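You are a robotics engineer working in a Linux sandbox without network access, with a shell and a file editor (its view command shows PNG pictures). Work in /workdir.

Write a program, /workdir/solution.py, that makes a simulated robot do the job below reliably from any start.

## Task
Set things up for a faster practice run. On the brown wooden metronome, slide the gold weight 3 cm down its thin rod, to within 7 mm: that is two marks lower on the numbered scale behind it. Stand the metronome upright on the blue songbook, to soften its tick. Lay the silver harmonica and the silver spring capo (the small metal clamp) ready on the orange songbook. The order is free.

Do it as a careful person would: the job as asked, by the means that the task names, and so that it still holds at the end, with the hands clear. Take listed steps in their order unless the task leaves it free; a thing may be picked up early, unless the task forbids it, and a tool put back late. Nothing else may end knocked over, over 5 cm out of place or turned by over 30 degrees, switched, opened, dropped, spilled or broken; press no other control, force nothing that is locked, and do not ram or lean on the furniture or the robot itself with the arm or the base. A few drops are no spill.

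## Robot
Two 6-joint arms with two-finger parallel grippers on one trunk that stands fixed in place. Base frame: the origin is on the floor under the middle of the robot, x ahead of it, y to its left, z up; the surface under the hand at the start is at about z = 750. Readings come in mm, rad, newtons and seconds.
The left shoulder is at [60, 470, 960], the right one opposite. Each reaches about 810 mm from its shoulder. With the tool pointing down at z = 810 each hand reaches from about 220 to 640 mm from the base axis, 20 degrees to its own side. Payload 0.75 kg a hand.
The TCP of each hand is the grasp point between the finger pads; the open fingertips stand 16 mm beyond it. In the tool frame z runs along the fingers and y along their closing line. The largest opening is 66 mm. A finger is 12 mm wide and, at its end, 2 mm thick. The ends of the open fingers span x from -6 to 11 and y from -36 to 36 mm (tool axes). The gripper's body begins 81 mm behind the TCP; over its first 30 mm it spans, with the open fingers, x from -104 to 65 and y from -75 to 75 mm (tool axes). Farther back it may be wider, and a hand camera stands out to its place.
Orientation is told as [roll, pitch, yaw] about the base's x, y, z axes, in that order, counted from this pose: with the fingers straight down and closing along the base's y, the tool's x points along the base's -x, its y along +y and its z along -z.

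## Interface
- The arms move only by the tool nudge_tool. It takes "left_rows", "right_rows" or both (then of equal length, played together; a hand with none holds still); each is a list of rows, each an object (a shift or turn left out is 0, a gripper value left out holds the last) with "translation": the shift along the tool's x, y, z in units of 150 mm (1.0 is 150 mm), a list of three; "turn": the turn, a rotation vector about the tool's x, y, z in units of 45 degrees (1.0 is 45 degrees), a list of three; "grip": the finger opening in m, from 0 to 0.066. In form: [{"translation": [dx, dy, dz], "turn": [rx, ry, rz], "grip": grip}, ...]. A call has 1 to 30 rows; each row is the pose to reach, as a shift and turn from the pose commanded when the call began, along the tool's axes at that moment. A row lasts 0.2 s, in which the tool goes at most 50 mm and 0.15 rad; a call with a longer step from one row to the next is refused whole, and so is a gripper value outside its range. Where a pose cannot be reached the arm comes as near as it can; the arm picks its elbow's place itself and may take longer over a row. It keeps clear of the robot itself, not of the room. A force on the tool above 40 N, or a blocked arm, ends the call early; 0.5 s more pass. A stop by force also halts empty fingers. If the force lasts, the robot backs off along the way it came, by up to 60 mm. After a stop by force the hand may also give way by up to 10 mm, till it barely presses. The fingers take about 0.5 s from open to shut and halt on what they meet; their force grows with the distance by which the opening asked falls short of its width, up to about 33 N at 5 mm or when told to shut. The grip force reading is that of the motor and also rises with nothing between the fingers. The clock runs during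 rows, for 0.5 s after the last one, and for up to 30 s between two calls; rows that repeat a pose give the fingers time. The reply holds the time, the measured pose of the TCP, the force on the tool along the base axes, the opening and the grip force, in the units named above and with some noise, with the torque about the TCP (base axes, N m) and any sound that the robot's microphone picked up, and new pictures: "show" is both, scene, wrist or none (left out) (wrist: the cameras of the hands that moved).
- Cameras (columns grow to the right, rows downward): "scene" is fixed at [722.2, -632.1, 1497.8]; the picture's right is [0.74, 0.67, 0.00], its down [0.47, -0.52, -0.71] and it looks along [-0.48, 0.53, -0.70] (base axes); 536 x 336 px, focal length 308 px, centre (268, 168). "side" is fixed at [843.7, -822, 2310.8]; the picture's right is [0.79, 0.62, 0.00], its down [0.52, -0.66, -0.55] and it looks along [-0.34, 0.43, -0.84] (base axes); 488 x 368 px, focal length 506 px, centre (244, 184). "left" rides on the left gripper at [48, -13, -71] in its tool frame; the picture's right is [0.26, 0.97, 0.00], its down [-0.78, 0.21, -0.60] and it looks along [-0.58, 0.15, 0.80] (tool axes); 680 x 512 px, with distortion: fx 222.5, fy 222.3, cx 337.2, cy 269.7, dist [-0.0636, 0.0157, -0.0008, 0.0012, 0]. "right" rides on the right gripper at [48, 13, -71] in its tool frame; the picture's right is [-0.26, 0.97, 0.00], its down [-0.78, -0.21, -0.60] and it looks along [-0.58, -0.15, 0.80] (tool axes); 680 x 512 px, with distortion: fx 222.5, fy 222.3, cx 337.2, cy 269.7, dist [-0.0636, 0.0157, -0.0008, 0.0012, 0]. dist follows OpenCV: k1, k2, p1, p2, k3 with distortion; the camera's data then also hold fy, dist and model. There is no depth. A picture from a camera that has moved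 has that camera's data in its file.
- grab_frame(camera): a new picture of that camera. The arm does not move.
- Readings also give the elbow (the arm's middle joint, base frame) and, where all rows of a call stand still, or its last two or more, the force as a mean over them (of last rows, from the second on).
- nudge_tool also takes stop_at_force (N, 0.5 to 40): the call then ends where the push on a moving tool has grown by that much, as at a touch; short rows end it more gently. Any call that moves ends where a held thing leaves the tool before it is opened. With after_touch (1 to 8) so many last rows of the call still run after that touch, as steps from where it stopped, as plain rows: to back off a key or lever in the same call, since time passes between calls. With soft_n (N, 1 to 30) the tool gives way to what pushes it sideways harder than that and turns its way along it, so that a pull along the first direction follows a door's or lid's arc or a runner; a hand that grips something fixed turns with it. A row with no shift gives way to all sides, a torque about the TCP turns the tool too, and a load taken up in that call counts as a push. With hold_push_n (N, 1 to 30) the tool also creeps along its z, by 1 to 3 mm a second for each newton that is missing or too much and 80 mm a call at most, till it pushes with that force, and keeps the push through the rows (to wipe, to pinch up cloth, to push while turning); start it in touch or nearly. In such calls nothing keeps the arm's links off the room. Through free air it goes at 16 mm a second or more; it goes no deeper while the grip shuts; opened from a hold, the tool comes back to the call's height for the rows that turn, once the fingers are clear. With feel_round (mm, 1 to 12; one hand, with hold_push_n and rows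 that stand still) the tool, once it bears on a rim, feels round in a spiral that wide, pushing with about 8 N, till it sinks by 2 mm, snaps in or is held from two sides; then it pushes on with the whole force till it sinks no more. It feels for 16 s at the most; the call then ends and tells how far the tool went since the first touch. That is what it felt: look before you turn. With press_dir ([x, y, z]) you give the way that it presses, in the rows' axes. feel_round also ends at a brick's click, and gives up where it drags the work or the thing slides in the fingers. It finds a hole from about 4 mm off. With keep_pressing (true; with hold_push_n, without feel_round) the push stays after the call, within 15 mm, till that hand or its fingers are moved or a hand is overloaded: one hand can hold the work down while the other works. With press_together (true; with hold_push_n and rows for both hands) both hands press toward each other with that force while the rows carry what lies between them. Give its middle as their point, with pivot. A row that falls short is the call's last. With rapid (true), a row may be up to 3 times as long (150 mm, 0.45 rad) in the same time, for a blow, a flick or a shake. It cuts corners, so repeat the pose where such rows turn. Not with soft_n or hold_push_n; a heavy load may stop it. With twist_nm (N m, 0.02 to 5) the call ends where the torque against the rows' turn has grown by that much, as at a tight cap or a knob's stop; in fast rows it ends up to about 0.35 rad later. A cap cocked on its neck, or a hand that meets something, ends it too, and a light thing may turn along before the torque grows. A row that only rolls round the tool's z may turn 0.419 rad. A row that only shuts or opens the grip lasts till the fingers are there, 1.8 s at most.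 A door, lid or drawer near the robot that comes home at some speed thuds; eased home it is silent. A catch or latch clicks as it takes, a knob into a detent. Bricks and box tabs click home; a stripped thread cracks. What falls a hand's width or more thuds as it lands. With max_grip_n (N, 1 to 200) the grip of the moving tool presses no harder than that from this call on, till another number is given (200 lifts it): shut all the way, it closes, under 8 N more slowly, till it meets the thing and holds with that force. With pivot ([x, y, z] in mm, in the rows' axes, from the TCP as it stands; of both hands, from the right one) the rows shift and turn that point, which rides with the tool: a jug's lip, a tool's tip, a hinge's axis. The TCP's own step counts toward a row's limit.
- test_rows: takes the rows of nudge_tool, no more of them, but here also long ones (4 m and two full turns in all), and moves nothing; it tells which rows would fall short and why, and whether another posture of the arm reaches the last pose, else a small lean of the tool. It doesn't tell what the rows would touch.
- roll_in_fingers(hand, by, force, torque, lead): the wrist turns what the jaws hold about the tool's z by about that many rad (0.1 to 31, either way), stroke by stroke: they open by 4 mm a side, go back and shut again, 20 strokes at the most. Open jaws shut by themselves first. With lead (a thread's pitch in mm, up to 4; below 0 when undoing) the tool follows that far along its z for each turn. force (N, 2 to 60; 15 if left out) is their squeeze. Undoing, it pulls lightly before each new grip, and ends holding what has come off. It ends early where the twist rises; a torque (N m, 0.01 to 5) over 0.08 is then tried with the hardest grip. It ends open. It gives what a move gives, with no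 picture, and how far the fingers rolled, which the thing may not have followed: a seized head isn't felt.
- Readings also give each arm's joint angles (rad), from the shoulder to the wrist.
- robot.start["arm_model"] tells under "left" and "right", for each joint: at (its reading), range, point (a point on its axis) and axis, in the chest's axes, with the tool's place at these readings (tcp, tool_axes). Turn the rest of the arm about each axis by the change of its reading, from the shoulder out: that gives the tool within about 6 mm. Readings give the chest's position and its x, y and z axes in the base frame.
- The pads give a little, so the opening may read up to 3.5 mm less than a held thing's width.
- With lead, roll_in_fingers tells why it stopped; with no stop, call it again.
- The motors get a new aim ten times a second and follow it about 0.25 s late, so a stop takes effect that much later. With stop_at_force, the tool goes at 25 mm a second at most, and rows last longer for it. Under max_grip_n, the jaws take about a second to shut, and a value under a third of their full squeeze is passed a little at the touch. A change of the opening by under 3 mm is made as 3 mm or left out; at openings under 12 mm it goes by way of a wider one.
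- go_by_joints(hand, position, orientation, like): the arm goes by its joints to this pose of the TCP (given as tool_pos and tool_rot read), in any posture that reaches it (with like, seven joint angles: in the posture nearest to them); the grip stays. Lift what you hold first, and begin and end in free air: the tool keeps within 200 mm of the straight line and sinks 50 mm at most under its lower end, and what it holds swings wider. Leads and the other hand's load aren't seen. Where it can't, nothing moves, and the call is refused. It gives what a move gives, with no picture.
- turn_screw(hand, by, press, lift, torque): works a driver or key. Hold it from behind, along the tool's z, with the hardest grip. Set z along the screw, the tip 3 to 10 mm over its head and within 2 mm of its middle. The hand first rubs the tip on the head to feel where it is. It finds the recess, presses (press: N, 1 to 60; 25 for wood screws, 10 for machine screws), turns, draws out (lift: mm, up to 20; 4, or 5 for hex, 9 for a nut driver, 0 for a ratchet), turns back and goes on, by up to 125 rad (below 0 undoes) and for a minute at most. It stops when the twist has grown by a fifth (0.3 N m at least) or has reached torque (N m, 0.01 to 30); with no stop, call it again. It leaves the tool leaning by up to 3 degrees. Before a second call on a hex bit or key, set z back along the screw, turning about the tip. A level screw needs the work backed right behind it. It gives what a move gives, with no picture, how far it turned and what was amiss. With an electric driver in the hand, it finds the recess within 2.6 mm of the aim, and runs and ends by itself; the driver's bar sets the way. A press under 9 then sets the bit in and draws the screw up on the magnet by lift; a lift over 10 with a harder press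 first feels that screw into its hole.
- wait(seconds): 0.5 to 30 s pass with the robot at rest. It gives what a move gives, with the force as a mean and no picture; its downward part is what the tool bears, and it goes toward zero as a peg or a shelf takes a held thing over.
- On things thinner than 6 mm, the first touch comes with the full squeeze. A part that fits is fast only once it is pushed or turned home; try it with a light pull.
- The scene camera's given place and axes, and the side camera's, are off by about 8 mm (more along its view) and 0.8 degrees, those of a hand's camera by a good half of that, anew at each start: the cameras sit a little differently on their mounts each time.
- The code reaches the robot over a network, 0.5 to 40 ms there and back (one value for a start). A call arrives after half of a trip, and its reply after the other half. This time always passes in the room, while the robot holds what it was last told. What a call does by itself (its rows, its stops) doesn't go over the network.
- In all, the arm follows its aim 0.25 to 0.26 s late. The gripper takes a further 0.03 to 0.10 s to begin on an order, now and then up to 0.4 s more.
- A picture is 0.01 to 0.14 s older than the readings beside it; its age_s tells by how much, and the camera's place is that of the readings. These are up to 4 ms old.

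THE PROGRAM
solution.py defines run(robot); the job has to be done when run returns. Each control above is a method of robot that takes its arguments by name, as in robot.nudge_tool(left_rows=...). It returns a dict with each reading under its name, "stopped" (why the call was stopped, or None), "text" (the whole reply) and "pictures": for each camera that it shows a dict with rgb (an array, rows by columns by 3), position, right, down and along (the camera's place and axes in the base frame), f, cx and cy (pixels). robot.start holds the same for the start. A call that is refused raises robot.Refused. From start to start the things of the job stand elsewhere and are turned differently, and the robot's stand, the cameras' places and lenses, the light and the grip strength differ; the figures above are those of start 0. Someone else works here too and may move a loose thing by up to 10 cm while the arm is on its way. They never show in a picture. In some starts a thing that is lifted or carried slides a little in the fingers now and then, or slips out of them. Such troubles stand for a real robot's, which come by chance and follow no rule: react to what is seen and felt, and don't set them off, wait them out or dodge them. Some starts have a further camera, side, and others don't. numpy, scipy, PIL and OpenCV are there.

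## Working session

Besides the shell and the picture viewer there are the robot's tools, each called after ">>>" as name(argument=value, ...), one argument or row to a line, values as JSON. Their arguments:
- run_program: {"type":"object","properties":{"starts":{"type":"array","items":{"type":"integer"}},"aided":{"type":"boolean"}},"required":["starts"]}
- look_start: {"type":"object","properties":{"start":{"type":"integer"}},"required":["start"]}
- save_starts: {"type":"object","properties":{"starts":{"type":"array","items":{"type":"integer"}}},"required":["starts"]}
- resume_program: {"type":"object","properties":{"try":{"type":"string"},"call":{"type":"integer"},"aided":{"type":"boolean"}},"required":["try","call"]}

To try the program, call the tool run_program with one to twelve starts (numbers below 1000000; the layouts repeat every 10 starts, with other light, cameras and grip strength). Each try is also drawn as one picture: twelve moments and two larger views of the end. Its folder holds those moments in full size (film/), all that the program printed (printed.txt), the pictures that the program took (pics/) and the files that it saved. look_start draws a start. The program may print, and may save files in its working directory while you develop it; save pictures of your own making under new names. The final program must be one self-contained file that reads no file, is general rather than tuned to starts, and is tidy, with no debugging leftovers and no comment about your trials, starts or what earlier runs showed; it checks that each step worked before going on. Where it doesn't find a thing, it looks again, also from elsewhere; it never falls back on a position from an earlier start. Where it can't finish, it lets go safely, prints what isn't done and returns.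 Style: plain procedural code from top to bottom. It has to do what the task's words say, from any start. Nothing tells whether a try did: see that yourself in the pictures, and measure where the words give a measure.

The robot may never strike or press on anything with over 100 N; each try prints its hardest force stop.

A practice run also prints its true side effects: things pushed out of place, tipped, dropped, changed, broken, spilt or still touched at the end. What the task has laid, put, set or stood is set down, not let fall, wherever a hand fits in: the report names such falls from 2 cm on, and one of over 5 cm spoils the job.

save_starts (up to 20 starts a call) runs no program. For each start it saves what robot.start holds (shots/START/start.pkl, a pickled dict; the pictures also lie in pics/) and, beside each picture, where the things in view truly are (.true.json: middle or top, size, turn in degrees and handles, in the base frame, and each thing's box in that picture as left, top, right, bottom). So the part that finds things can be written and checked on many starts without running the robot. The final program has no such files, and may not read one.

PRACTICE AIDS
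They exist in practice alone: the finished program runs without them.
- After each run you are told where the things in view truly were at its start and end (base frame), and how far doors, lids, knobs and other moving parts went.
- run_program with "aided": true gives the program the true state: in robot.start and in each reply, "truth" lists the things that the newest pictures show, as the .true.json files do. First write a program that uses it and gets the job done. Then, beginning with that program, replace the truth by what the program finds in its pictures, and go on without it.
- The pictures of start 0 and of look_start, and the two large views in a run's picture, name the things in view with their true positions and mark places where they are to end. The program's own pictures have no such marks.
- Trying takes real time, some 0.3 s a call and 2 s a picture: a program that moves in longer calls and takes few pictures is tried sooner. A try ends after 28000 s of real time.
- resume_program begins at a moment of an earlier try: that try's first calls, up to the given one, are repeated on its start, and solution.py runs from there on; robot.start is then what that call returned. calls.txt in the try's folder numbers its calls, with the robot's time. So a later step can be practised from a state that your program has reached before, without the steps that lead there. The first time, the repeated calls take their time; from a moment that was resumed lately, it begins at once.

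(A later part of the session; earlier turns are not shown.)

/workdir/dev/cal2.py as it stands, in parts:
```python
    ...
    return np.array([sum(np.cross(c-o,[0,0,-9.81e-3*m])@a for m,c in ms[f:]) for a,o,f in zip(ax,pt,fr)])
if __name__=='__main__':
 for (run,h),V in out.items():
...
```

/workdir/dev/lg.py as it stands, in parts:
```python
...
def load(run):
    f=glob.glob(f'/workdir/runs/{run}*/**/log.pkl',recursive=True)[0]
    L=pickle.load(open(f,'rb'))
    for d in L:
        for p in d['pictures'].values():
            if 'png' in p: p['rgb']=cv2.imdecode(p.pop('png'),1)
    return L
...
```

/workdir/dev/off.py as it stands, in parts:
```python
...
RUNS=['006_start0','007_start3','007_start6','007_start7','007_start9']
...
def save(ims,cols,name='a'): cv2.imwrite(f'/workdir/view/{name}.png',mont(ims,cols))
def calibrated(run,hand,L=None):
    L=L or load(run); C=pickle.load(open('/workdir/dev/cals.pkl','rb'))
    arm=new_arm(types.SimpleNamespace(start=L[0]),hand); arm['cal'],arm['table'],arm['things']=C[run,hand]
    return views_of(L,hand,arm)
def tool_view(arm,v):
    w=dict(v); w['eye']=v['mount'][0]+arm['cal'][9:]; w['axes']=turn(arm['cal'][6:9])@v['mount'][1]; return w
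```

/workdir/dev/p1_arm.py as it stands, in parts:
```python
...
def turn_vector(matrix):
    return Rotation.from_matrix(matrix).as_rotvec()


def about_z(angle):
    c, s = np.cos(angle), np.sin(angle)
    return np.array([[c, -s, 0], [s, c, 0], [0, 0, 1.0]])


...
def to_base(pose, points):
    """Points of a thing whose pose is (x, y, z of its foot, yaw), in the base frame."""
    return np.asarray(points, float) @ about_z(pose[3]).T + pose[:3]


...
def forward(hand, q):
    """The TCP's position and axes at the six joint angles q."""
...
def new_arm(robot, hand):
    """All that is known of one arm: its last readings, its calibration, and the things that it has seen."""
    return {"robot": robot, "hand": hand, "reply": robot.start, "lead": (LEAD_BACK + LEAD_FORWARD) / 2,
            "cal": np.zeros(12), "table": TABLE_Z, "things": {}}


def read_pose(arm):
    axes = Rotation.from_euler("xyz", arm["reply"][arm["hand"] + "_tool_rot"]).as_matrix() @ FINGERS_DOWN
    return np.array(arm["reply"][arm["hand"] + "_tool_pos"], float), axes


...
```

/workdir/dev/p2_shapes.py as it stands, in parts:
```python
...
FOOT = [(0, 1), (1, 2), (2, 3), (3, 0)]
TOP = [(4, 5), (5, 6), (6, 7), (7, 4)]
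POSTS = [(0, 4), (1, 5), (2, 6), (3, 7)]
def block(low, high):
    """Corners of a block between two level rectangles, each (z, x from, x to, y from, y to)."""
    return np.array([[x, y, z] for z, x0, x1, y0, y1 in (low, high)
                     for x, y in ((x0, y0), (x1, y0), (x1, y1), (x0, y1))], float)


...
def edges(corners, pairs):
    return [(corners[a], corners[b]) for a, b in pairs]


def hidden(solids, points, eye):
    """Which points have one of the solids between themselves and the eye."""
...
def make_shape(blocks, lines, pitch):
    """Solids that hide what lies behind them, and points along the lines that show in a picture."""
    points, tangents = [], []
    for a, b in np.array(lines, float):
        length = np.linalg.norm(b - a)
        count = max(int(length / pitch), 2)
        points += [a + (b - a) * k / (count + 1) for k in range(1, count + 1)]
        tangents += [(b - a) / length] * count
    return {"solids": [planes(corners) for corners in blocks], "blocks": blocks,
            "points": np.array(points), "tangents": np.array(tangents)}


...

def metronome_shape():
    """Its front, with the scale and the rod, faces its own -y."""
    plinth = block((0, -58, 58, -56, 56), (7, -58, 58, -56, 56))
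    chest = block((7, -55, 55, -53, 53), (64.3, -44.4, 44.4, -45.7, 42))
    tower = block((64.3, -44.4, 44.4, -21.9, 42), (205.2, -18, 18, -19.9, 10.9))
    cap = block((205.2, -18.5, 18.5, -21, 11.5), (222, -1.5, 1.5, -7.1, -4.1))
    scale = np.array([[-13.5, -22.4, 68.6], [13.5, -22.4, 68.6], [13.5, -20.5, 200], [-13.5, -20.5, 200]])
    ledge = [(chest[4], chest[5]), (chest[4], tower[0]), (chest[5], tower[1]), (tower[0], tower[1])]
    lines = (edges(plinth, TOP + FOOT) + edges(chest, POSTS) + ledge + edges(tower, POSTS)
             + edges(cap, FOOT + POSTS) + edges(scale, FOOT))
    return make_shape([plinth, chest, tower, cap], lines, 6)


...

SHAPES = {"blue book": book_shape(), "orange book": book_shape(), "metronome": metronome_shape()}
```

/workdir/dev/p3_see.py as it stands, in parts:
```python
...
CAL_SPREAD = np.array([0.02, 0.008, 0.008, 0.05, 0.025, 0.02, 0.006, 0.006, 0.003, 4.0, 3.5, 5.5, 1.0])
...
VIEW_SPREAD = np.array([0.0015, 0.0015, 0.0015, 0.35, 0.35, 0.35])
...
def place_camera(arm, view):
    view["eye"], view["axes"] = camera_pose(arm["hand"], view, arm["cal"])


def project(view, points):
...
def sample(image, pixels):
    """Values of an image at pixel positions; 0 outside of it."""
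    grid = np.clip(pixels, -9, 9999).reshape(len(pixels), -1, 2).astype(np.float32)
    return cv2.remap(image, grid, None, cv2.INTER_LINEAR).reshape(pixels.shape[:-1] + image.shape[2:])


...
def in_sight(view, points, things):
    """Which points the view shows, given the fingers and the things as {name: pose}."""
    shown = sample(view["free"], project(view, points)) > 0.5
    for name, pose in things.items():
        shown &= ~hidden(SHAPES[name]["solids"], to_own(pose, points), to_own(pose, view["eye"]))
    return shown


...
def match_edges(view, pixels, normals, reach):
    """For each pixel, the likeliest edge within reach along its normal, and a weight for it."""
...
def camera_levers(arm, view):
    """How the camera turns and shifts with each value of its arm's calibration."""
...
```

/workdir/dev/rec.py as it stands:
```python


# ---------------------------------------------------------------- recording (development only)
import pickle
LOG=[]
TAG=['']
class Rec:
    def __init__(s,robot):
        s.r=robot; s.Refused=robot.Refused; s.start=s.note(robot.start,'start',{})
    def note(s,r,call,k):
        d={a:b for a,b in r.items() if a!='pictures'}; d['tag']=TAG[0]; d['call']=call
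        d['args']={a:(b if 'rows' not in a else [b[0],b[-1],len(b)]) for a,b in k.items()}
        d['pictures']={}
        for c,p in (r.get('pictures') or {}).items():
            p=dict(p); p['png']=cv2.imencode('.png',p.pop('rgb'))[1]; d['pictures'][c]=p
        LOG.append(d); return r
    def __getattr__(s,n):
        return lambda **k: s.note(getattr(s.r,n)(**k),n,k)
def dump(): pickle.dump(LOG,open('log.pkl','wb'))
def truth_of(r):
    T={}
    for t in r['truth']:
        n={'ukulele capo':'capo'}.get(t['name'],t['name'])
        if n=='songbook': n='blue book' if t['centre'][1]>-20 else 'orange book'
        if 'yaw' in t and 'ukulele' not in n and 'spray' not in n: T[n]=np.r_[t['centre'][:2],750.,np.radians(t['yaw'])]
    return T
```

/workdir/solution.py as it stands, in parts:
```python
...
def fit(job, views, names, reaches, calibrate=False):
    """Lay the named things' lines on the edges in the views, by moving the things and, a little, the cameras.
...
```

View /workdir/view/a.png

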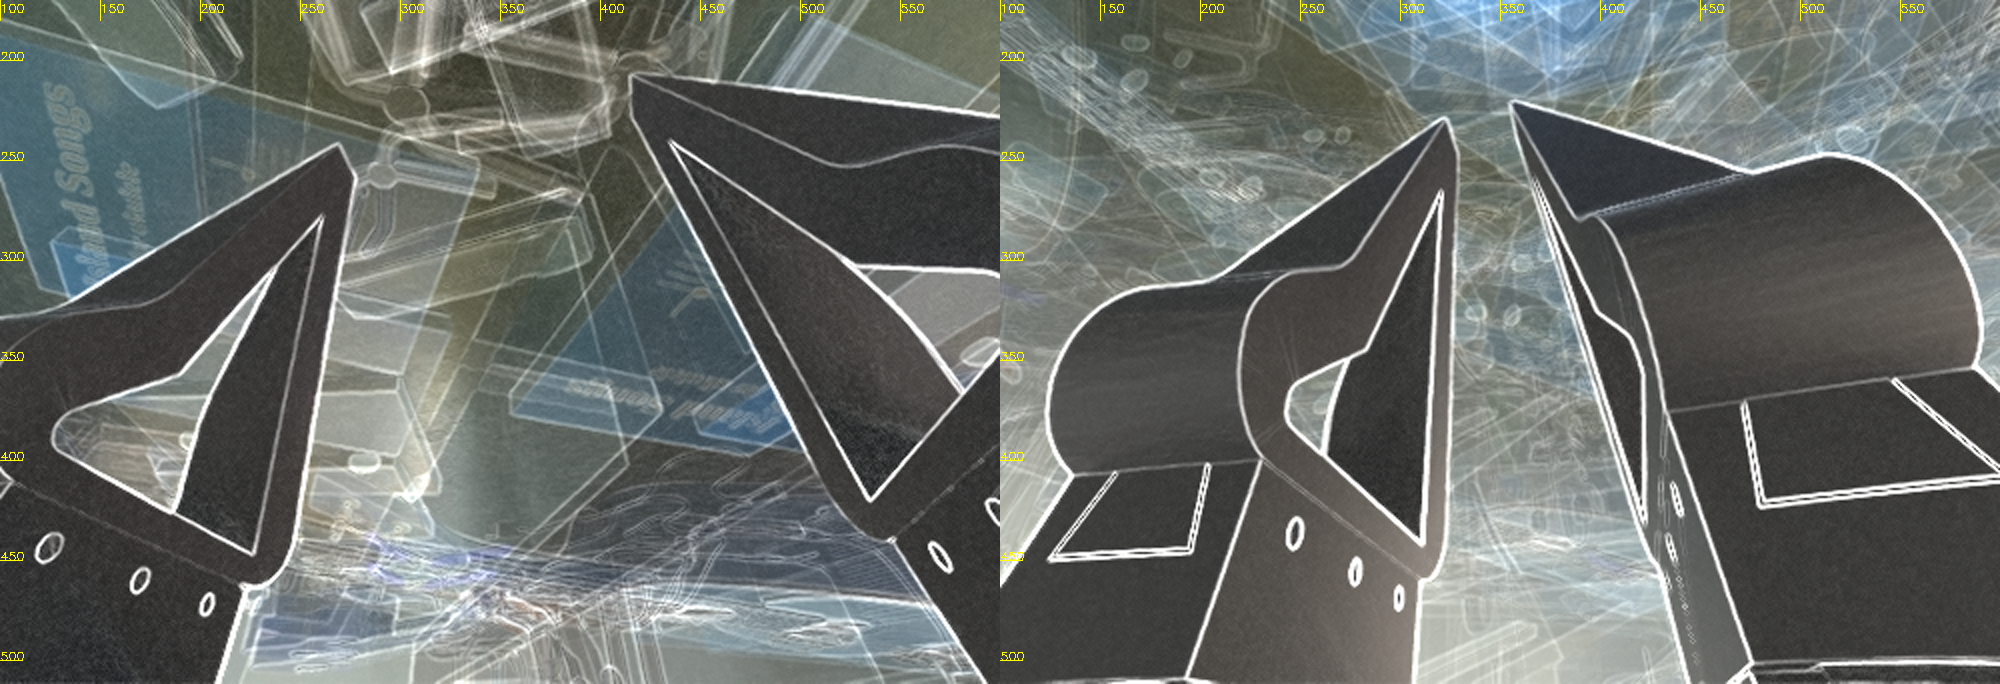

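```bash
cd /workdir/dev; cat > ba.py <<'E'
from off import *
P0=dict(bw=75,bl=105,bh=12,
 pw=58,pd=56,h0=7,w0=55,d0=53,h1=64.3,w1=44.4,f1=45.7,b1=42,f2=21.9,h2=205.2,w2=18,f3=19.9,b3=10.9,cw=18.5,cf=21,cb=11.5,ya=-5.6,top=222,sw=13.5,s0=68.6,s1=200,
 xf0=9,xb0=-1,t0=1.5,xf1=21,t1=22,xb1=-12,i0=0,i1=0)
def shapes(P):
    g=types.SimpleNamespace(**P)
    body=block((0,-g.bw,g.bw,-g.bl,g.bl),(g.bh,-g.bw,g.bw,-g.bl,g.bl)); book=make_shape([body],edges(body,TOP+FOOT),7.1)
    plinth=block((0,-g.pw,g.pw,-g.pd,g.pd),(g.h0,-g.pw,g.pw,-g.pd,g.pd))
    chest=block((g.h0,-g.w0,g.w0,-g.d0,g.d0),(g.h1,-g.w1,g.w1,-g.f1,g.b1))
    tower=block((g.h1,-g.w1,g.w1,-g.f2,g.b1),(g.h2,-g.w2,g.w2,-g.f3,g.b3))
    cap=block((g.h2,-g.cw,g.cw,-g.cf,g.cb),(g.top,-1.5,1.5,g.ya-1.5,g.ya+1.5))
    fy=lambda z:-(g.f2+(g.f3-g.f2)*(z-g.h1)/(g.h2-g.h1))-.5
    scale=np.array([[-g.sw,fy(g.s0),g.s0],[g.sw,fy(g.s0),g.s0],[g.sw,fy(g.s1),g.s1],[-g.sw,fy(g.s1),g.s1]])
    ledge=[(chest[4],chest[5]),(chest[4],tower[0]),(chest[5],tower[1]),(tower[0],tower[1])]
    lines=edges(plinth,TOP+FOOT)+edges(chest,POSTS)+ledge+edges(tower,POSTS)+edges(cap,FOOT+POSTS)+edges(scale,FOOT)
    return {'blue book':book,'orange book':book,'metronome':make_shape([plinth,chest,tower,cap],lines,4.03)}
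def fshape(P,width):
    g=types.SimpleNamespace(**P);bl=[];ln=[]
    for s in (-1,1):
        h=width/2
        b=block((-34,g.xb1,g.xf1,*sorted((s*(h+g.i1),s*(h+g.t1)))),(16,g.xb0,g.xf0,*sorted((s*(h+g.i0),s*(h+g.t0)))));bl.append(b)
        ln+=edges(b,[(2,6),(0,4),(4,5)] if s>0 else [(1,5),(3,7),(6,7)])
    return make_shape(bl,ln,2.03)
def jac(view,points,normals):
    px=project(view,points)
    bp=np.stack([((project(view,points+e)-px)*normals).sum(1)*100 for e in np.eye(3)/100],1)
    return px,bp,np.c_[np.cross(bp,points-view['eye']),-bp]
def line_pts(view,P,T,shown):
    px=project(view,P[shown]);al=project(view,(P+T*.2)[shown])-px;al/=np.linalg.norm(al,axis=1,keepdims=True);return px,al[:,::-1]*[-1,1]
def system(arm,V,P,keys,reach,freach,res):
    names=list(arm['things']);S=shapes(P);SHAPES.update(S)
    dS={}
    for k in keys:
        S2=shapes({**P,k:P[k]+1e-3})
        dS[k]={n:(S2[n]['points']-S[n]['points'])*1e3 if len(S2[n]['points'])==len(S[n]['points']) else 0*S[n]['points'] for n in S}
    fv=13+3*len(names);nl=fv+6*len(V);nk=len(keys)
    spread=np.r_[CAL_SPREAD[:12],0.01,np.tile([30,30,.3],len(names)),np.tile(VIEW_SPREAD,len(V)),[1e6]*nk]
    drift=np.zeros(len(spread));drift[:13]=np.r_[arm['cal'],arm['table']-750];drift[fv:nl]=np.concatenate([v['slack'] for v in V])
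    H=np.diag(spread**-2.);b=-drift/spread**2
    def add(rows,cols,w,e): H[np.ix_(cols,cols)]+=rows.T@(rows*w[:,None]); b[cols]+=rows.T@(w*e)
    for i,v in enumerate(V):
        place_camera(arm,v);lev=camera_levers(arm,v)
        for n,name in enumerate(names):
            pose=arm['things'][name];W=to_base(pose,S[name]['points']);sh=in_sight(v,W,arm['things'])
            if sh.sum()<6: continue
            px,N=line_pts(v,W,S[name]['tangents']@about_z(pose[3]).T,sh);f,w=match_edges(v,px,N,reach);e=((f-px)*N).sum(1)
            _,bp,bc=jac(v,W[sh],N);w=w/(1+(e/(.3*reach))**2)**2;bo=bp@about_z(pose[3])
            add(np.c_[bc@lev,bp[:,2],bp[:,:2],np.cross(W[sh]-pose[:3],bp)[:,2],bc,np.array([(bo*dS[k][name][sh]).sum(1) for k in keys]).T],np.r_[np.arange(13),13+3*n+np.arange(3),fv+6*i+np.arange(6),nl+np.arange(nk)],w,e)
            res.setdefault(name,[]).append(np.c_[e,w])
    for i,v in enumerate(V):
        if not freach: break
        F=fshape(P,v['opening']);t=tool_view(arm,v);sh=~hidden(F['solids'],F['points'],t['eye'])
        px,N=line_pts(t,F['points'],F['tangents'],sh);f,w=match_edges(t,px,N,freach);e=((f-px)*N).sum(1);_,bp,bc=jac(t,F['points'][sh],N)
        w=w/(1+(e/(.3*freach))**2)**2*0.15
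        def dd(k):
            if k[0] not in 'xti' or k=='top': return 0*e
            q=fshape({**P,k:P[k]+1e-3},v['opening'])['points']
            return (bp*(q-F['points'])[sh]).sum(1)*1e3 if len(q)==len(sh) else 0*e
        add(np.c_[bc,np.array([dd(k) for k in keys]).T],np.r_[6+np.arange(6),nl+np.arange(nk)],w,e);res.setdefault('fingers',[]).append(np.c_[e,w/.15])
    return H,b,nl
def apply(arm,V,s):
    names=list(arm['things']);arm['cal']=arm['cal']+s[:12];arm['table']+=s[12]
    for n,name in enumerate(names): arm['things'][name]=arm['things'][name]+[s[13+3*n],s[14+3*n],s[12],s[15+3*n]]
    for v,c in zip(V,s[13+3*len(names):].reshape(-1,6)): v['slack']=v['slack']+c
def step(D,P,keys,reach,freach,prior=2.):
    res={};sys_=[system(a,V,P,keys,reach,freach,res) for a,V in D]
    A=np.eye(len(keys))/prior**2;B=np.array([P0[k]-P[k] for k in keys])/prior**2
    for H,b,n in sys_:
        X=np.linalg.solve(H[:n,:n],np.c_[H[:n,n:],b[:n]]);A=A+H[n:,n:]-H[n:,:n]@X[:,:-1];B=B+b[n:]-H[n:,:n]@X[:,-1]
    d=np.linalg.solve(A,B)
    for k,x in zip(keys,d): P[k]+=x
    for (H,b,n),(a,V) in zip(sys_,D): apply(a,V,np.linalg.solve(H[:n,:n],b[:n]-H[:n,n:]@d))
    print(reach,freach,{k:(lambda r:'%.2f/%.2f'%(np.median(abs(r[:,0])),r[:,1].mean()))(np.concatenate(x)) for k,x in res.items()},flush=True)
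    return np.sqrt(np.diag(np.linalg.inv(A)))
if __name__=='__main__':
    D=[]
    for run in RUNS:
        L=load(run)
        for hand in ('left','right'):
            arm,V=calibrated(run,hand,L)
            for v in V: del v['rgb']
            D.append((arm,V))
        del L
    P=dict(P0);keys=list(P0)
    for r,fr in ((4,0),(3,0),(3,16),(3,12),(3,10),(3,8),(2,6),(2,4),(2,3),(2,2),(2,2),(2,2),(2,2)): sd=step(D,P,keys,r,fr)
    print({k:'%.2f+-%.2f'%(P[k],s) for k,s in zip(keys,sd)})
    for a,V in D: print(a['hand'],np.degrees(a['cal'][:9]),a['cal'][9:],np.sqrt(np.mean([v['slack']**2 for v in V],0))/VIEW_SPREAD)
    pickle.dump({(RUNS[i//2],a['hand']):(a['cal'],a['table'],a['things']) for i,(a,V) in enumerate(D)},open('cals2.pkl','wb'));pickle.dump(P,open('P.pkl','wb'))
E
time python3 ba.py
```

```text
4 0 {'blue book': '0.29/0.75', 'orange book': '0.27/0.78', 'metronome': '0.70/0.46'}
3 0 {'blue book': '0.15/0.80', 'orange book': '0.13/0.85', 'metronome': '0.46/0.48'}
3 16 {'blue book': '0.14/0.82', 'orange book': '0.12/0.86', 'metronome': '0.40/0.53', 'fingers': '3.18/0.43'}
3 12 {'blue book': '0.13/0.82', 'orange book': '0.12/0.87', 'metronome': '0.36/0.55', 'fingers': '2.20/0.44'}
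3 10 {'blue book': '0.13/0.82', 'orange book': '0.12/0.87', 'metronome': '0.35/0.56', 'fingers': '1.93/0.44'}
3 8 {'blue book': '0.13/0.82', 'orange book': '0.12/0.87', 'metronome': '0.35/0.56', 'fingers': '1.65/0.42'}
2 6 {'blue book': '0.13/0.75', 'orange book': '0.12/0.80', 'metronome': '0.34/0.47', 'fingers': '1.48/0.36'}
2 4 {'blue book': '0.13/0.75', 'orange book': '0.12/0.80', 'metronome': '0.34/0.47', 'fingers': '1.29/0.28'}
2 3 {'blue book': '0.13/0.75', 'orange book': '0.12/0.80', 'metronome': '0.33/0.47', 'fingers': '1.15/0.23'}
2 2 {'blue book': '0.13/0.76', 'orange book': '0.12/0.80', 'metronome': '0.33/0.47', 'fingers': '1.07/0.16'}
2 2 {'blue book': '0.13/0.76', 'orange book': '0.12/0.80', 'metronome': '0.33/0.47', 'fingers': '1.08/0.16'}
2 2 {'blue book': '0.13/0.76', 'orange book': '0.12/0.80', 'metronome': '0.33/0.47', 'fingers': '1.09/0.16'}
2 2 {'blue book': '0.13/0.76', 'orange book': '0.12/0.80', 'metronome': '0.33/0.47', 'fingers': '1.10/0.16'}
{'bw': '75.29+-0.04', 'bl': '105.17+-0.05', 'bh': '11.61+-0.04', 'pw': '58.09+-0.06', 'pd': '55.74+-0.05', 'h0': '6.38+-0.16', 'w0': '54.54+-0.13', 'd0': '52.60+-0.11', 'h1': '63.80+-0.14', 'w1': '43.66+-0.06', 'f1': '45.02+-0.07', 'b1': '40.09+-0.09', 'f2': '20.85+-0.07', 'h2': '204.99+-0.14', 'w2': '16.17+-0.06', 'f3': '20.74+-0.10', 'b3': '8.90+-0.11', 'cw': '18.37+-0.05', 'cf': '22.33+-0.11', 'cb': '10.52+-0.13', 'ya': '-5.69+-0.19', 'top': '221.20+-0.22', 'sw': '13.51+-0.04', 's0': '68.67+-0.26', 's1': '199.46+-0.20', 'xf0': '8.21+-0.19', 'xb0': '-2.20+-0.25', 't0': '2.03+-0.35', 'xf1': '18.80+-0.18', 't1': '23.57+-0.30', 'xb1': '-18.57+-0.33', 'i0': '0.05+-0.06', 'i1': '4.30+-0.09'}
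left [ 0.   -0.16  0.48  4.5  -0.49 -0.66  0.12 -0.23  0.07] [ 4.06 -0.84 -1.6 ] [1.04 0.49 0.54 0.4  0.57 0.48]
right [ 0.    0.17 -0.24 -2.8  -0.61  0.29 -0.26 -0.31  0.09] [-1.48 -5.54 10.02] [0.22 0.26 0.2  0.25 0.19 0.22]
left [-0.    0.03  0.47 -0.48  0.15 -1.87  0.21  0.09 -0.02] [-2.36  2.1   9.84] [0.6  0.52 0.46 0.3  0.42 0.54]
right [ 0.    0.06  0.03  4.02  1.95 -3.64 -0.37 -0.31 -0.08] [2.79 4.75 1.2 ] [0.73 0.54 0.55 0.35 0.26 0.28]
left [-0.    0.07 -0.07  1.54 -1.41  1.95  0.11 -0.44 -0.09] [ 3.77  2.43 -4.79] [0.36 0.23 0.37 0.36 0.28 0.45]
right [-0.   -0.19  0.38 -2.27  2.2  -0.41 -0.02 -0.03 -0.08] [-4.75  1.97  8.91] [0.58 0.4  0.36 0.34 0.27 0.28]
left [ 0.02  0.38  0.06  3.02 -2.09  1.57 -0.15  0.04 -0.03] [ 3.33 -0.6  -0.25] [1.39 1.7  0.59 0.7  0.67 0.79]
right [-0.    0.38 -0.3  -3.62 -0.75  1.21 -0.01 -0.2   0.1 ] [ 1.49 -2.52 -2.94] [0.36 0.37 0.32 0.26 0.42 0.26]
left [ 0.    0.04  0.18 -0.88  0.9  -2.6   0.47 -0.37  0.09] [-3.85  3.2   0.99] [0.42 0.4  0.4  0.34 0.28 0.33]
right [-0.   -0.24  0.32 -0.38  0.87  3.42  0.03  0.19  0.03] [-2.17 -1.91  0.78] [0.36 0.27 0.26 0.23 0.22 0.22]
real	0m52.769s
user	1m4.393s
sys	0m1.418s
```

```bash
cd /workdir/dev; cp cals.pkl cals1.pkl; cp cals2.pkl cals.pkl; cat > t4.py <<'E'
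from ba import *
P=pickle.load(open('P.pkl','rb'));SHAPES.update(shapes(P))
ims=[]
for run,hand,op in (('007_start7','right',66),('007_start7','right',14),('007_start3','left',14),('006_start0','right',66)):
    arm,V=calibrated(run,hand)
    if op==14 and hand=='left' or op==66 and run[-1]=='0':
        a2,V2=calibrated('007_start7' if op==14 else run,'left');fit(a2,V2,list(a2['things']),(3,2,2))
        for v in V2: print(v['tag'],np.degrees(v['joints']).round(),(v['slack']/VIEW_SPREAD).round(1))
    V=[v for v in V if abs(v['opening']-op)<2]
    im=np.mean([np.hypot(*np.gradient(np.log(v['rgb'].mean(2)+10))) for v in V],0)[...,None]*400+np.mean([v['rgb'] for v in V],0)*.6
    im=np.clip(im,0,255).astype(np.uint8)[180:440,180:560]
    im=cv2.resize(im,None,fx=2.5,fy=2.5,interpolation=cv2.INTER_CUBIC)
    F=fshape(P,V[0]['opening']);t=tool_view(arm,V[0]);sh=~hidden(F['solids'],F['points'],t['eye'])
    for u in project(t,F['points'][sh]): cv2.circle(im,tuple(int(x) for x in ((u-[180,180]+.5)*2.5-.5)*16),24,(0,0,255),-1,cv2.LINE_AA,4)
    ims.append(im)
save(ims,2)
E
python3 t4.py
```

```text
survey [36. 13. 73.  0. 94. 36.] [ 0.6  0.5  0.7 -0.8  0.4 -0.4]
cal0 [49. 12. 81. -5. 79. 30.] [ 0.9  0.3  0.6 -0.8  0.7 -0.9]
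cal1 [ 44. -23. 124.   1.  48.  -1.] [ 1.7  0.8 -1.  -0.2 -0.5 -1.1]
cal2 [ 36.   9.  86.  11.  75. -46.] [ 1.7  0.5 -0.2 -0.2  0.7 -0.3]
cal3 [   0.   12.   89.   39.   88. -104.] [ 0.4  0.4 -0.6 -0.8 -0.2  0.8]
cal4 [-44. -68. 152.  49.  97. -88.] [ 0.7 -1.2 -0.6  0.4 -0.1  0.5]
cal5 [ 84.  -2. 105. -36.  76.  93.] [ 1.6 -1.5 -0.5 -0.1  0.8  0.5]
cal6 [50. 24. 62. -6. 94. 90.] [ 0.1  0.   1.  -0.1  0.1  0.3]
cal7 [ 38.  11.  82.   8.  80. 127.] [-0.5 -0.1  0.4 -0.  -0.3  0. ]
cal8 [ 53.  30.  52.  -5.  98. -88.] [ 1.7 -1.5  0.4  0.9  0.9 -0. ]
met0 [ 13.  14.  78.  10.  88. -87.] [ 0.3 -1.4  0.6  0.5  0.2 -0. ]
met1 [ 16.   1.  95.   6.  76. -35.] [ 0.2 -0.8  0.1  0.2 -1.3  0.4]
met2 [26. -2. 98. -4. 74. 27.] [-1.  -0.8 -0.2  0.2 -0.5  0.4]
met3 [ 34.   7.  87. -10.  85.  85.] [-0.7 -1.4  0.7  0.   0.   0. ]
met4 [ 33.  22.  66.  -7.  99. 132.] [-0.9 -2.6  0.1  0.6 -1.  -0.1]
survey [36. 12. 73.  0. 94. 36.] [ 0.2  0.  -0.1  0.2 -0.3  0.2]
cal0 [45. 23. 64. -4. 84. 25.] [ 1.4 -0.1 -0.7  0.3  0.  -0.6]
cal1 [ 40. -12. 114.   3.  48.  -7.] [ 1.4  0.1 -0.5  0.1 -0.  -0.6]
cal2 [ 34.  22.  67.  11.  81. -47.] [ 1.   0.   0.5 -0.1  0.6 -0.1]
cal3 [  3.  22.  74.  39.  90. -99.] [-0.6  0.5  0.1 -0.4 -1.2  0.2]
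cal4 [ -8. -56. 149.  46.  63. -70.] [-2.1 -1.2  0.7  0.8  0.6  0.5]
cal5 [ 75.   4.  97. -35.  72.  85.] [ 2.2 -0.2 -0.8 -0.1  0.5 -0.7]
cal6 [ 47.  39.  36.  -5. 104.  85.] [-0.2 -0.3  1.  -0.2 -0.1  0.2]
cal7 [ 36.  23.  65.   8.  86. 126.] [-0.2 -0.5  0.1  0.2 -0.2  0.2]
cal8 [ 50.  42.  31.  -6. 107. -92.] [ 0.7 -0.7  0.6  0.4 -0.  -0.1]
met0 [  8.  -7. 103.  10.  83. -94.] [-0.4 -0.1  0.2  0.2 -0.4  0.3]
met1 [ 11. -19. 115.   6.  75. -40.] [-0.6 -0.3  0.7 -0.  -0.7 -0. ]
met2 [ 26. -22. 118.  -5.  74.  27.] [-0.7 -0.1 -0.4 -0.4  1.3  0.4]
met3 [ 36. -13. 110. -10.  82.  87.] [-0.8 -0.5  0.4 -0.9  0.1  1.3]
met4 [ 34.  -0.  96.  -7.  91. 135.] [-0.2 -0.6  0.2 -0.1 -0.2  0.2]
```

View /workdir/view/a.png

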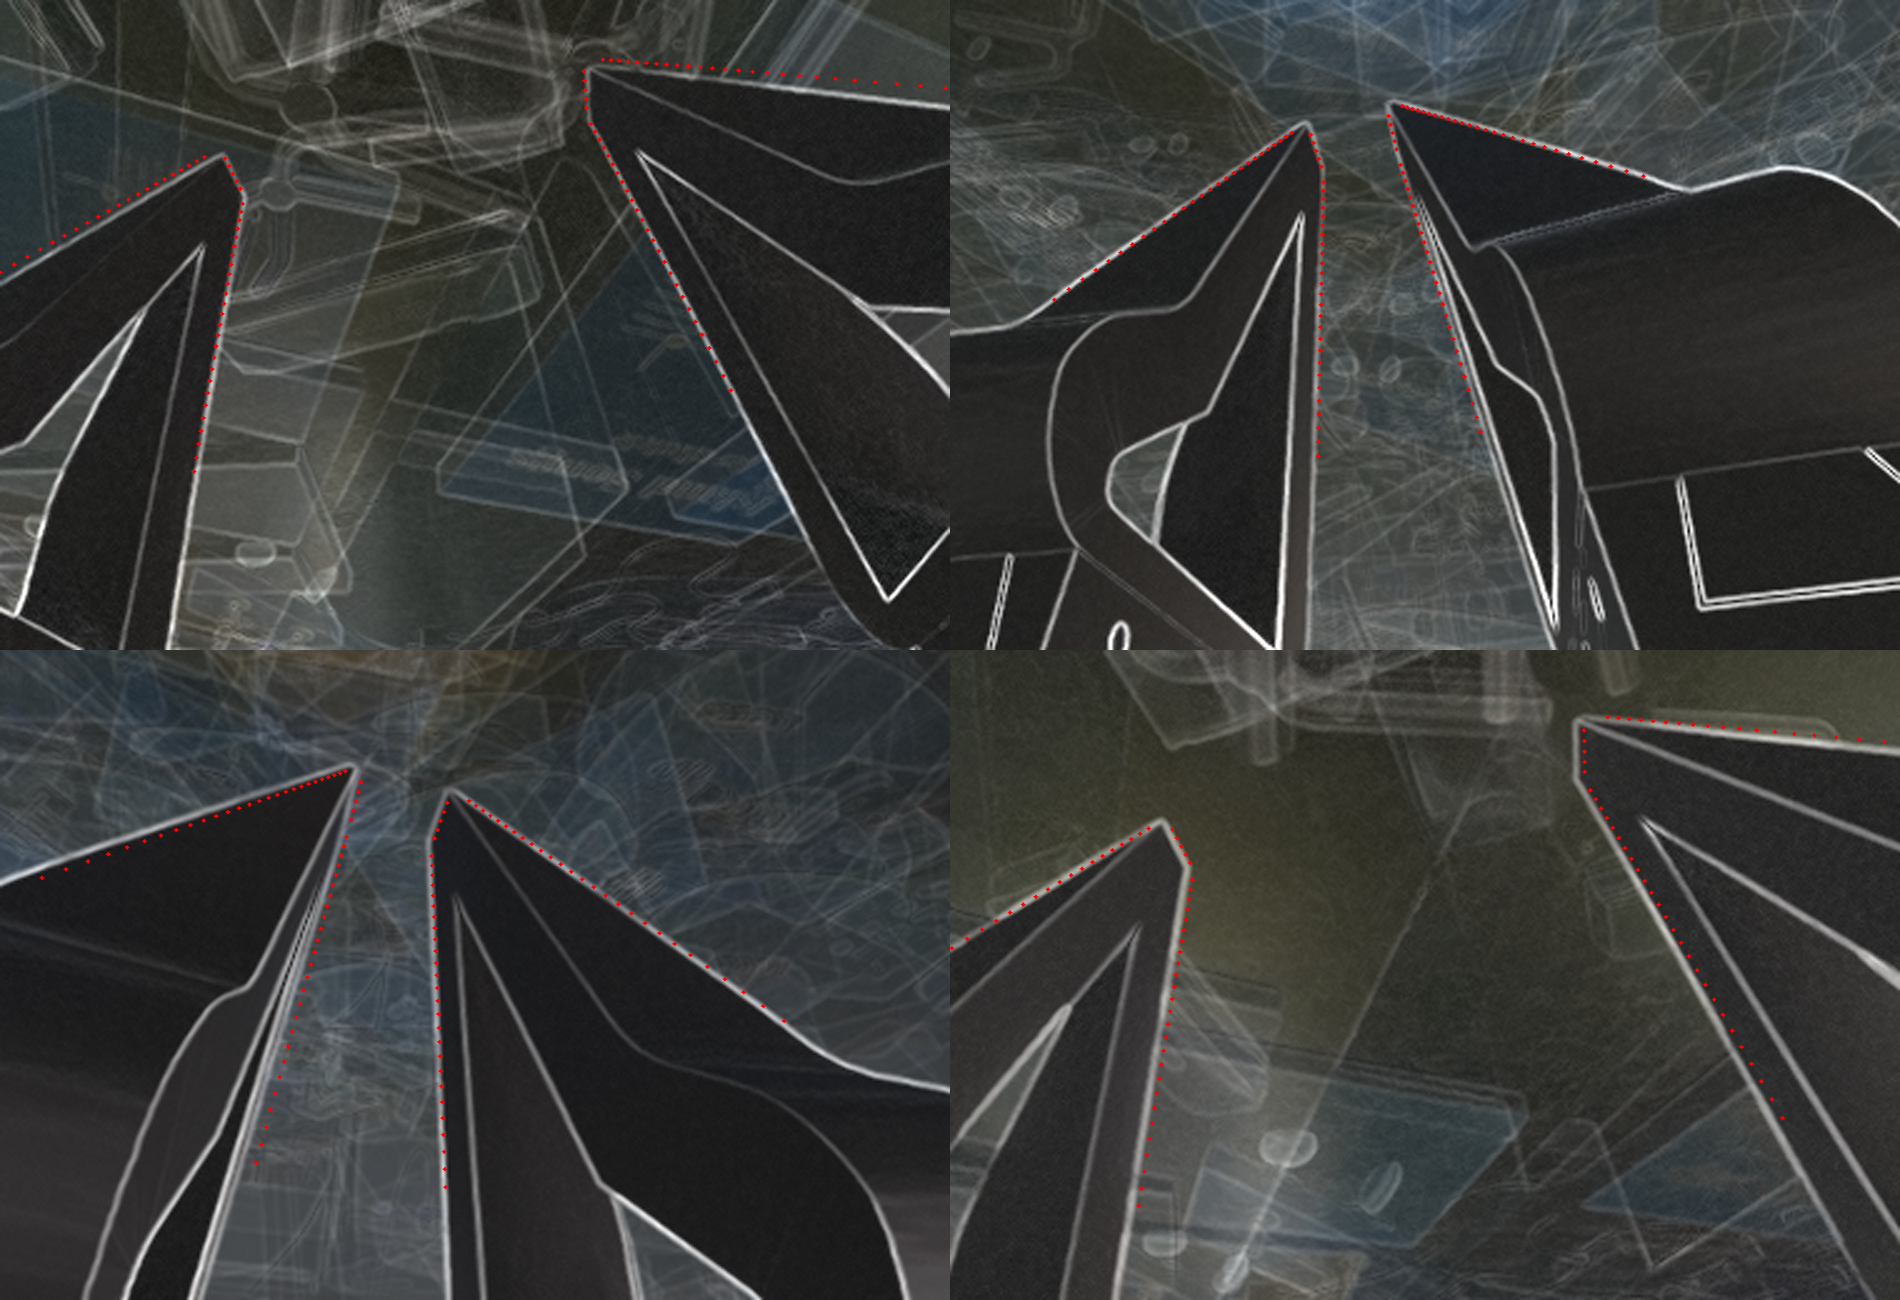

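```bash
cd /workdir/dev; cat > t5.py <<'E'
from ba import *
from scipy.optimize import least_squares
P=pickle.load(open('P.pkl','rb'))
G=[];cal=[]
for run in RUNS:
    L=load(run)
    for hand in ('left','right'):
        arm,V=calibrated(run,hand,L);cal.append(arm['cal'].copy())
        print(run,hand,np.round([v['opening'] for v in V],1)[[0,1,2,3,4,5,-1,-2,-3]],V[0]['mount'][0],V[0]['focus'],V[0]['centre'])
        for op in (14,66):
            W=[v for v in V if abs(v['opening']-op)<2]
            if not W: continue
            v=dict(W[0]);v['opening']=np.mean([w['opening'] for w in W])
            v['g']=np.mean([np.tanh(np.hypot(*np.gradient(np.log(w['image'].mean(2)+10)))*12) for w in W],0).astype(np.float32)
            v['g']=np.mean([np.hypot(*np.gradient(np.log(w['image'].mean(2)+10))) for w in W],0).astype(np.float32)
            G.append((len(cal)-1,v))
keys=['xf0','xb0','t0','xf1','t1','xb1','i0','i1']
def lines(p,op):
    xf0,xb0,t0,xf1,t1,xb1,i0,i1,sc=p;h=op/2*(1+sc/100);out=[]
    for s in (-1,1):
        for a,b,n in (((xf0,h+t0,16),(xf1,h+t1,-34),20),((xf0,h+i0,16),(xb0,h+i0,16),4),((xb0,h+i0,16),(xb1,h+i1,-34),20)):
            a=np.array(a)*[1,s,1];b=np.array(b)*[1,s,1];u=np.arange(1,n+1)/(n+1)
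            out.append(np.c_[a+np.outer(u,b-a),np.tile((b-a)/np.linalg.norm(b-a),(n,1))])
    return np.concatenate(out)
cal=np.array(cal);x=np.r_[[P[k] for k in keys],0,cal[:,6:].ravel()]
def tv(x,i,v): return tool_view({'cal':np.r_[np.zeros(6),x[9+6*i:15+6*i]]},v)
for reach in (6,5,4,3,2,2):
    M=[]
    for i,v in G:
        l=lines(x[:9],v['opening']);t=tv(x,i,v);sh=np.ones(len(l),bool)
        for s,sl in ((-1,slice(20,44)),(1,slice(64,88))):
            if s*t['eye'][1]>v['opening']/2-6: sh[sl]=False
        px,N=line_pts(t,l[:,:3],l[:,3:],sh);st=np.arange(-reach,reach+.01,.25)
        pr=sample(cv2.GaussianBlur(v['g'],(0,0),.6),px[:,None]+st[:,None]*N[:,None]);k=np.maximum(pr-pr.max(1,keepdims=True)*.7,0)
        M.append((sh,N,px+((k*st).sum(1)/(k.sum(1)+1e-9))[:,None]*N))
    def res(x,pr=True):
        r=[((f-project(tv(x,i,v),lines(x[:9],v['opening'])[sh,:3]))*N).sum(1) for (i,v),(sh,N,f) in zip(G,M)]
        if not pr: return r
        d=(x[9:].reshape(-1,6)-cal[:,6:])/[.002,.002,.003,1.5,1.5,1.5]
        return np.concatenate(r+[d.ravel()*.3])
    x=least_squares(res,x,loss='soft_l1',f_scale=.4,x_scale='jac',max_nfev=8).x
    print(reach,np.round([np.median(abs(r)) for r in res(x,False)],2))
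print(dict(zip(keys+['sc'],x[:9].round(2))))
d=x[9:].reshape(-1,6)-cal[:,6:];print(np.c_[np.degrees(d[:,:3]),d[:,3:]])
E
time python3 t5.py
```

```text
006_start0 left [13.5 13.5 13.5 13.5 13.5 13.5 13.5 13.5 13.5] [ 48.   -11.48 -71.67] [222.5 222.3] [337.2 269.7]
006_start0 right [13.5 13.5 13.5 13.5 13.5 13.5 65.6 65.6 65.6] [ 47.86  13.41 -71.13] [222.5 222.3] [337.2 269.7]
007_start3 left [14. 14. 14. 14. 14. 14. 14. 14. 14.] [ 48.53 -14.11 -71.85] [222.5 222.3] [337.2 269.7]
007_start3 right [14.3 14.3 14.3 14.3 14.3 14.3 66.  66.  66. ] [ 48.46  12.04 -70.93] [222.5 222.3] [337.2 269.7]
007_start6 left [13.6 13.6 13.6 13.6 13.6 13.6 13.6 13.6 13.6] [ 47.5  -13.99 -71.96] [222.5 222.3] [337.2 269.7]
007_start6 right [14. 14. 14. 14. 14. 14. 66. 66. 66.] [ 47.76  11.84 -71.2 ] [222.5 222.3] [337.2 269.7]
007_start7 left [14. 14. 14. 14. 14. 14. 14. 14. 14.] [ 49.31 -12.26 -72.14] [222.5 222.3] [337.2 269.7]
007_start7 right [14.3 14.3 14.3 14.3 14.3 14.3 65.9 65.9 65.9] [ 48.96  12.96 -71.26] [222.5 222.3] [337.2 269.7]
007_start9 left [14.2 14.2 14.2 14.2 14.2 14.2 14.2 14.2 14.2] [ 47.14 -11.62 -71.72] [222.5 222.3] [337.2 269.7]
007_start9 right [14.2 14.2 14.2 14.2 14.2 14.2 66.1 66.1 66.1] [ 47.43  13.45 -71.51] [222.5 222.3] [337.2 269.7]
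6 [0.33 0.66 2.76 0.46 0.69 0.85 0.57 1.13 1.03 1.73 0.77 1.23 1.2  1.49 1.76]
5 [0.22 1.94 1.5  0.5  1.25 0.92 0.33 0.96 1.15 0.34 0.94 1.41 0.41 2.57 0.96]
4 [0.1  1.62 0.8  0.14 0.73 0.38 0.17 0.42 0.56 0.14 1.01 1.17 0.12 2.63 0.45]
3 [0.1  0.42 0.61 0.14 0.44 0.33 0.15 0.4  0.47 0.13 0.55 0.42 0.13 0.43 0.47]
2 [0.09 0.3  0.43 0.13 0.28 0.31 0.13 0.37 0.31 0.13 0.82 0.49 0.13 0.63 0.51]
2 [0.09 0.33 0.51 0.14 0.27 0.28 0.15 0.39 0.31 0.13 0.86 0.49 0.14 0.66 0.5 ]
{'xf0': np.float64(-15.88), 'xb0': np.float64(-31.64), 't0': np.float64(3.03), 'xf1': np.float64(-6.2), 't1': np.float64(26.01), 'xb1': np.float64(-52.12), 'i0': np.float64(-1.16), 'i1': np.float64(4.82), 'sc': np.float64(73.31)}
[[ -0.04  -0.07   0.27  -0.19  -7.79 -47.28]
 [ -1.31  -0.14  -1.13   3.48   1.33 -55.57]
 [ -0.01   0.02   0.18  -5.07  -4.67 -38.45]
 [  0.69   0.07   1.48   4.59  17.15 -60.63]
 [ -0.05  -0.03   0.4   -1.48  -4.62 -46.16]
 [  1.08  -0.08   1.06  -0.69  13.53 -52.44]
 [ -0.09   0.     0.53  -1.41  -7.41 -45.04]
 [  0.17   0.04   0.1    5.56   8.35 -63.71]
 [ -0.07  -0.13   0.15  -3.91  -4.68 -43.24]
 [ -0.72   0.05  -0.74   1.98   5.1  -61.3 ]]
real	0m24.671s
user	0m26.955s
sys	0m0.539s
```

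```bash
cd /workdir/dev; cat > t6.py <<'E'
from off import *
for run in RUNS:
    L=load(run)
    for hand in ('left','right'):
        M=[];Q=[]
        for d in L:
            if hand in d['pictures']:
                arm=new_arm(types.SimpleNamespace(start=d),hand);p,R=read_pose(arm);pic=d['pictures'][hand]
                C=Rotation.from_matrix(np.array([pic['right'],pic['down'],pic['along']]).T).as_matrix()
                q=np.array(d[hand+'_joint angles'])[[0,1,3,4,5,6]];p2,R2=forward(hand,q)
                M.append(np.r_[R.T@(pic['position']-p),np.degrees(turn_vector(R.T@C)),R2.T@(pic['position']-p2),np.degrees(turn_vector(R2.T@C))]);Q.append(np.r_[R2.T@(p-p2),np.degrees(turn_vector(R2.T@R)),p-p2])
        print(run[-1],hand[0],np.mean(M,0),np.std(M,0)[[0,1,2,3,6,7,8,9]]);print('     ',np.mean(Q,0),np.std(Q,0))
print(pic['position'],pic['right'],d[hand+'_tool_pos'],d[hand+'_tool_rot'],d[hand+'_joint angles'],{k:v for k,v in pic.items() if k!='rgb'}.keys())
E
python3 t6.py
```

```text
0 l [ 47.9  -12.14 -71.85 -31.14 -23.97  72.43  47.96 -12.22 -72.01 -31.16 -24.    72.38] [0.73 0.59 0.24 0.06 0.81 0.79 0.39 0.06]
      [ 0.02 -0.06 -0.19  0.02 -0.04 -0.05 -0.43  0.18  0.17] [0.4  0.53 0.33 0.07 0.06 0.06 0.39 0.24 0.37]
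0 r [ 47.69  13.04 -71.05 -25.65 -33.36 100.81  47.9   13.07 -71.4  -25.67 -33.42 100.84] [0.53 0.53 0.24 0.05 0.49 0.42 0.38 0.06]
      [ 0.16 -0.02 -0.39  0.01 -0.04  0.05 -0.29 -0.21  0.35] [0.33 0.43 0.34 0.06 0.06 0.06 0.26 0.35 0.38]
3 l [ 47.92 -13.28 -71.76 -31.16 -24.02  72.49  48.01 -13.24 -72.06 -31.22 -24.05  72.42] [0.91 0.7  0.35 0.04 0.8  0.68 0.44 0.05]
      [ 0.04  0.11 -0.35 -0.01 -0.06 -0.06 -0.19  0.36  0.32] [0.34 0.32 0.39 0.06 0.07 0.04 0.21 0.19 0.4 ]
3 r [ 48.42  12.35 -71.26 -25.7  -33.39 100.84  48.54  12.45 -71.52 -25.73 -33.45 100.87] [0.54 0.59 0.23 0.06 0.63 0.87 0.38 0.08]
      [ 0.07  0.06 -0.31  0.01 -0.05  0.04 -0.3  -0.14  0.29] [0.25 0.38 0.34 0.05 0.06 0.06 0.24 0.25 0.34]
6 l [ 47.49 -13.17 -71.6  -31.21 -23.95  72.44  47.66 -13.18 -71.86 -31.24 -23.96  72.38] [0.95 0.8  0.39 0.07 0.71 0.62 0.51 0.09]
      [ 0.15  0.05 -0.29 -0.   -0.03 -0.06 -0.36  0.32  0.2 ] [0.34 0.47 0.31 0.06 0.04 0.06 0.2  0.32 0.35]
6 r [ 48.09  12.23 -71.26 -25.77 -33.35 100.77  48.26  12.28 -71.59 -25.82 -33.39 100.81] [0.61 0.45 0.23 0.07 0.54 0.63 0.32 0.09]
      [ 0.11  0.03 -0.38 -0.01 -0.06  0.05 -0.3  -0.08  0.34] [0.29 0.35 0.35 0.05 0.07 0.07 0.24 0.28 0.36]
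7 l [ 48.45 -12.84 -72.23 -31.17 -23.94  72.37  48.56 -12.86 -72.48 -31.24 -23.94  72.32] [0.71 1.09 0.25 0.04 0.92 1.39 0.26 0.04]
      [ 0.06  0.07 -0.29 -0.04 -0.04 -0.05 -0.31  0.25  0.26] [0.33 0.38 0.21 0.05 0.06 0.04 0.21 0.28 0.22]
7 r [ 48.39  13.21 -71.25 -25.72 -33.34 100.73  48.53  13.22 -71.55 -25.74 -33.38 100.78] [0.66 0.67 0.21 0.06 0.8  0.89 0.29 0.06]
      [ 0.11 -0.04 -0.33  0.   -0.03  0.06 -0.27 -0.22  0.32] [0.44 0.38 0.33 0.06 0.06 0.05 0.33 0.32 0.37]
9 l [ 47.6  -12.09 -71.93 -31.12 -24.05  72.44  47.69 -12.21 -72.21 -31.14 -24.09  72.38] [0.89 0.81 0.32 0.08 0.88 0.75 0.51 0.08]
      [ 0.04 -0.11 -0.32  0.02 -0.05 -0.04 -0.33  0.17  0.27] [0.35 0.4  0.34 0.04 0.06 0.05 0.25 0.24 0.43]
9 r [ 47.56  12.81 -71.12 -25.61 -33.4  100.81  47.65  12.85 -71.49 -25.63 -33.48 100.85] [0.45 0.71 0.31 0.07 0.43 0.41 0.32 0.08]
      [ 0.03 -0.04 -0.42  0.03 -0.05  0.06 -0.31 -0.22  0.41] [0.27 0.45 0.38 0.07 0.06 0.05 0.26 0.25 0.39]
[ 387.4 -336.6  872.3] [-0.26  0.96  0.  ] [434.9, -323.7, 801.5] [0.0, -0.007, 0.526] [0.372, 0.442, 0.0, 1.881, 0.002, 0.813, -0.157] dict_keys(['position', 'right', 'down', 'along', 'f', 'cx', 'cy', 'fy', 'dist', 'model', 'age_s'])
```

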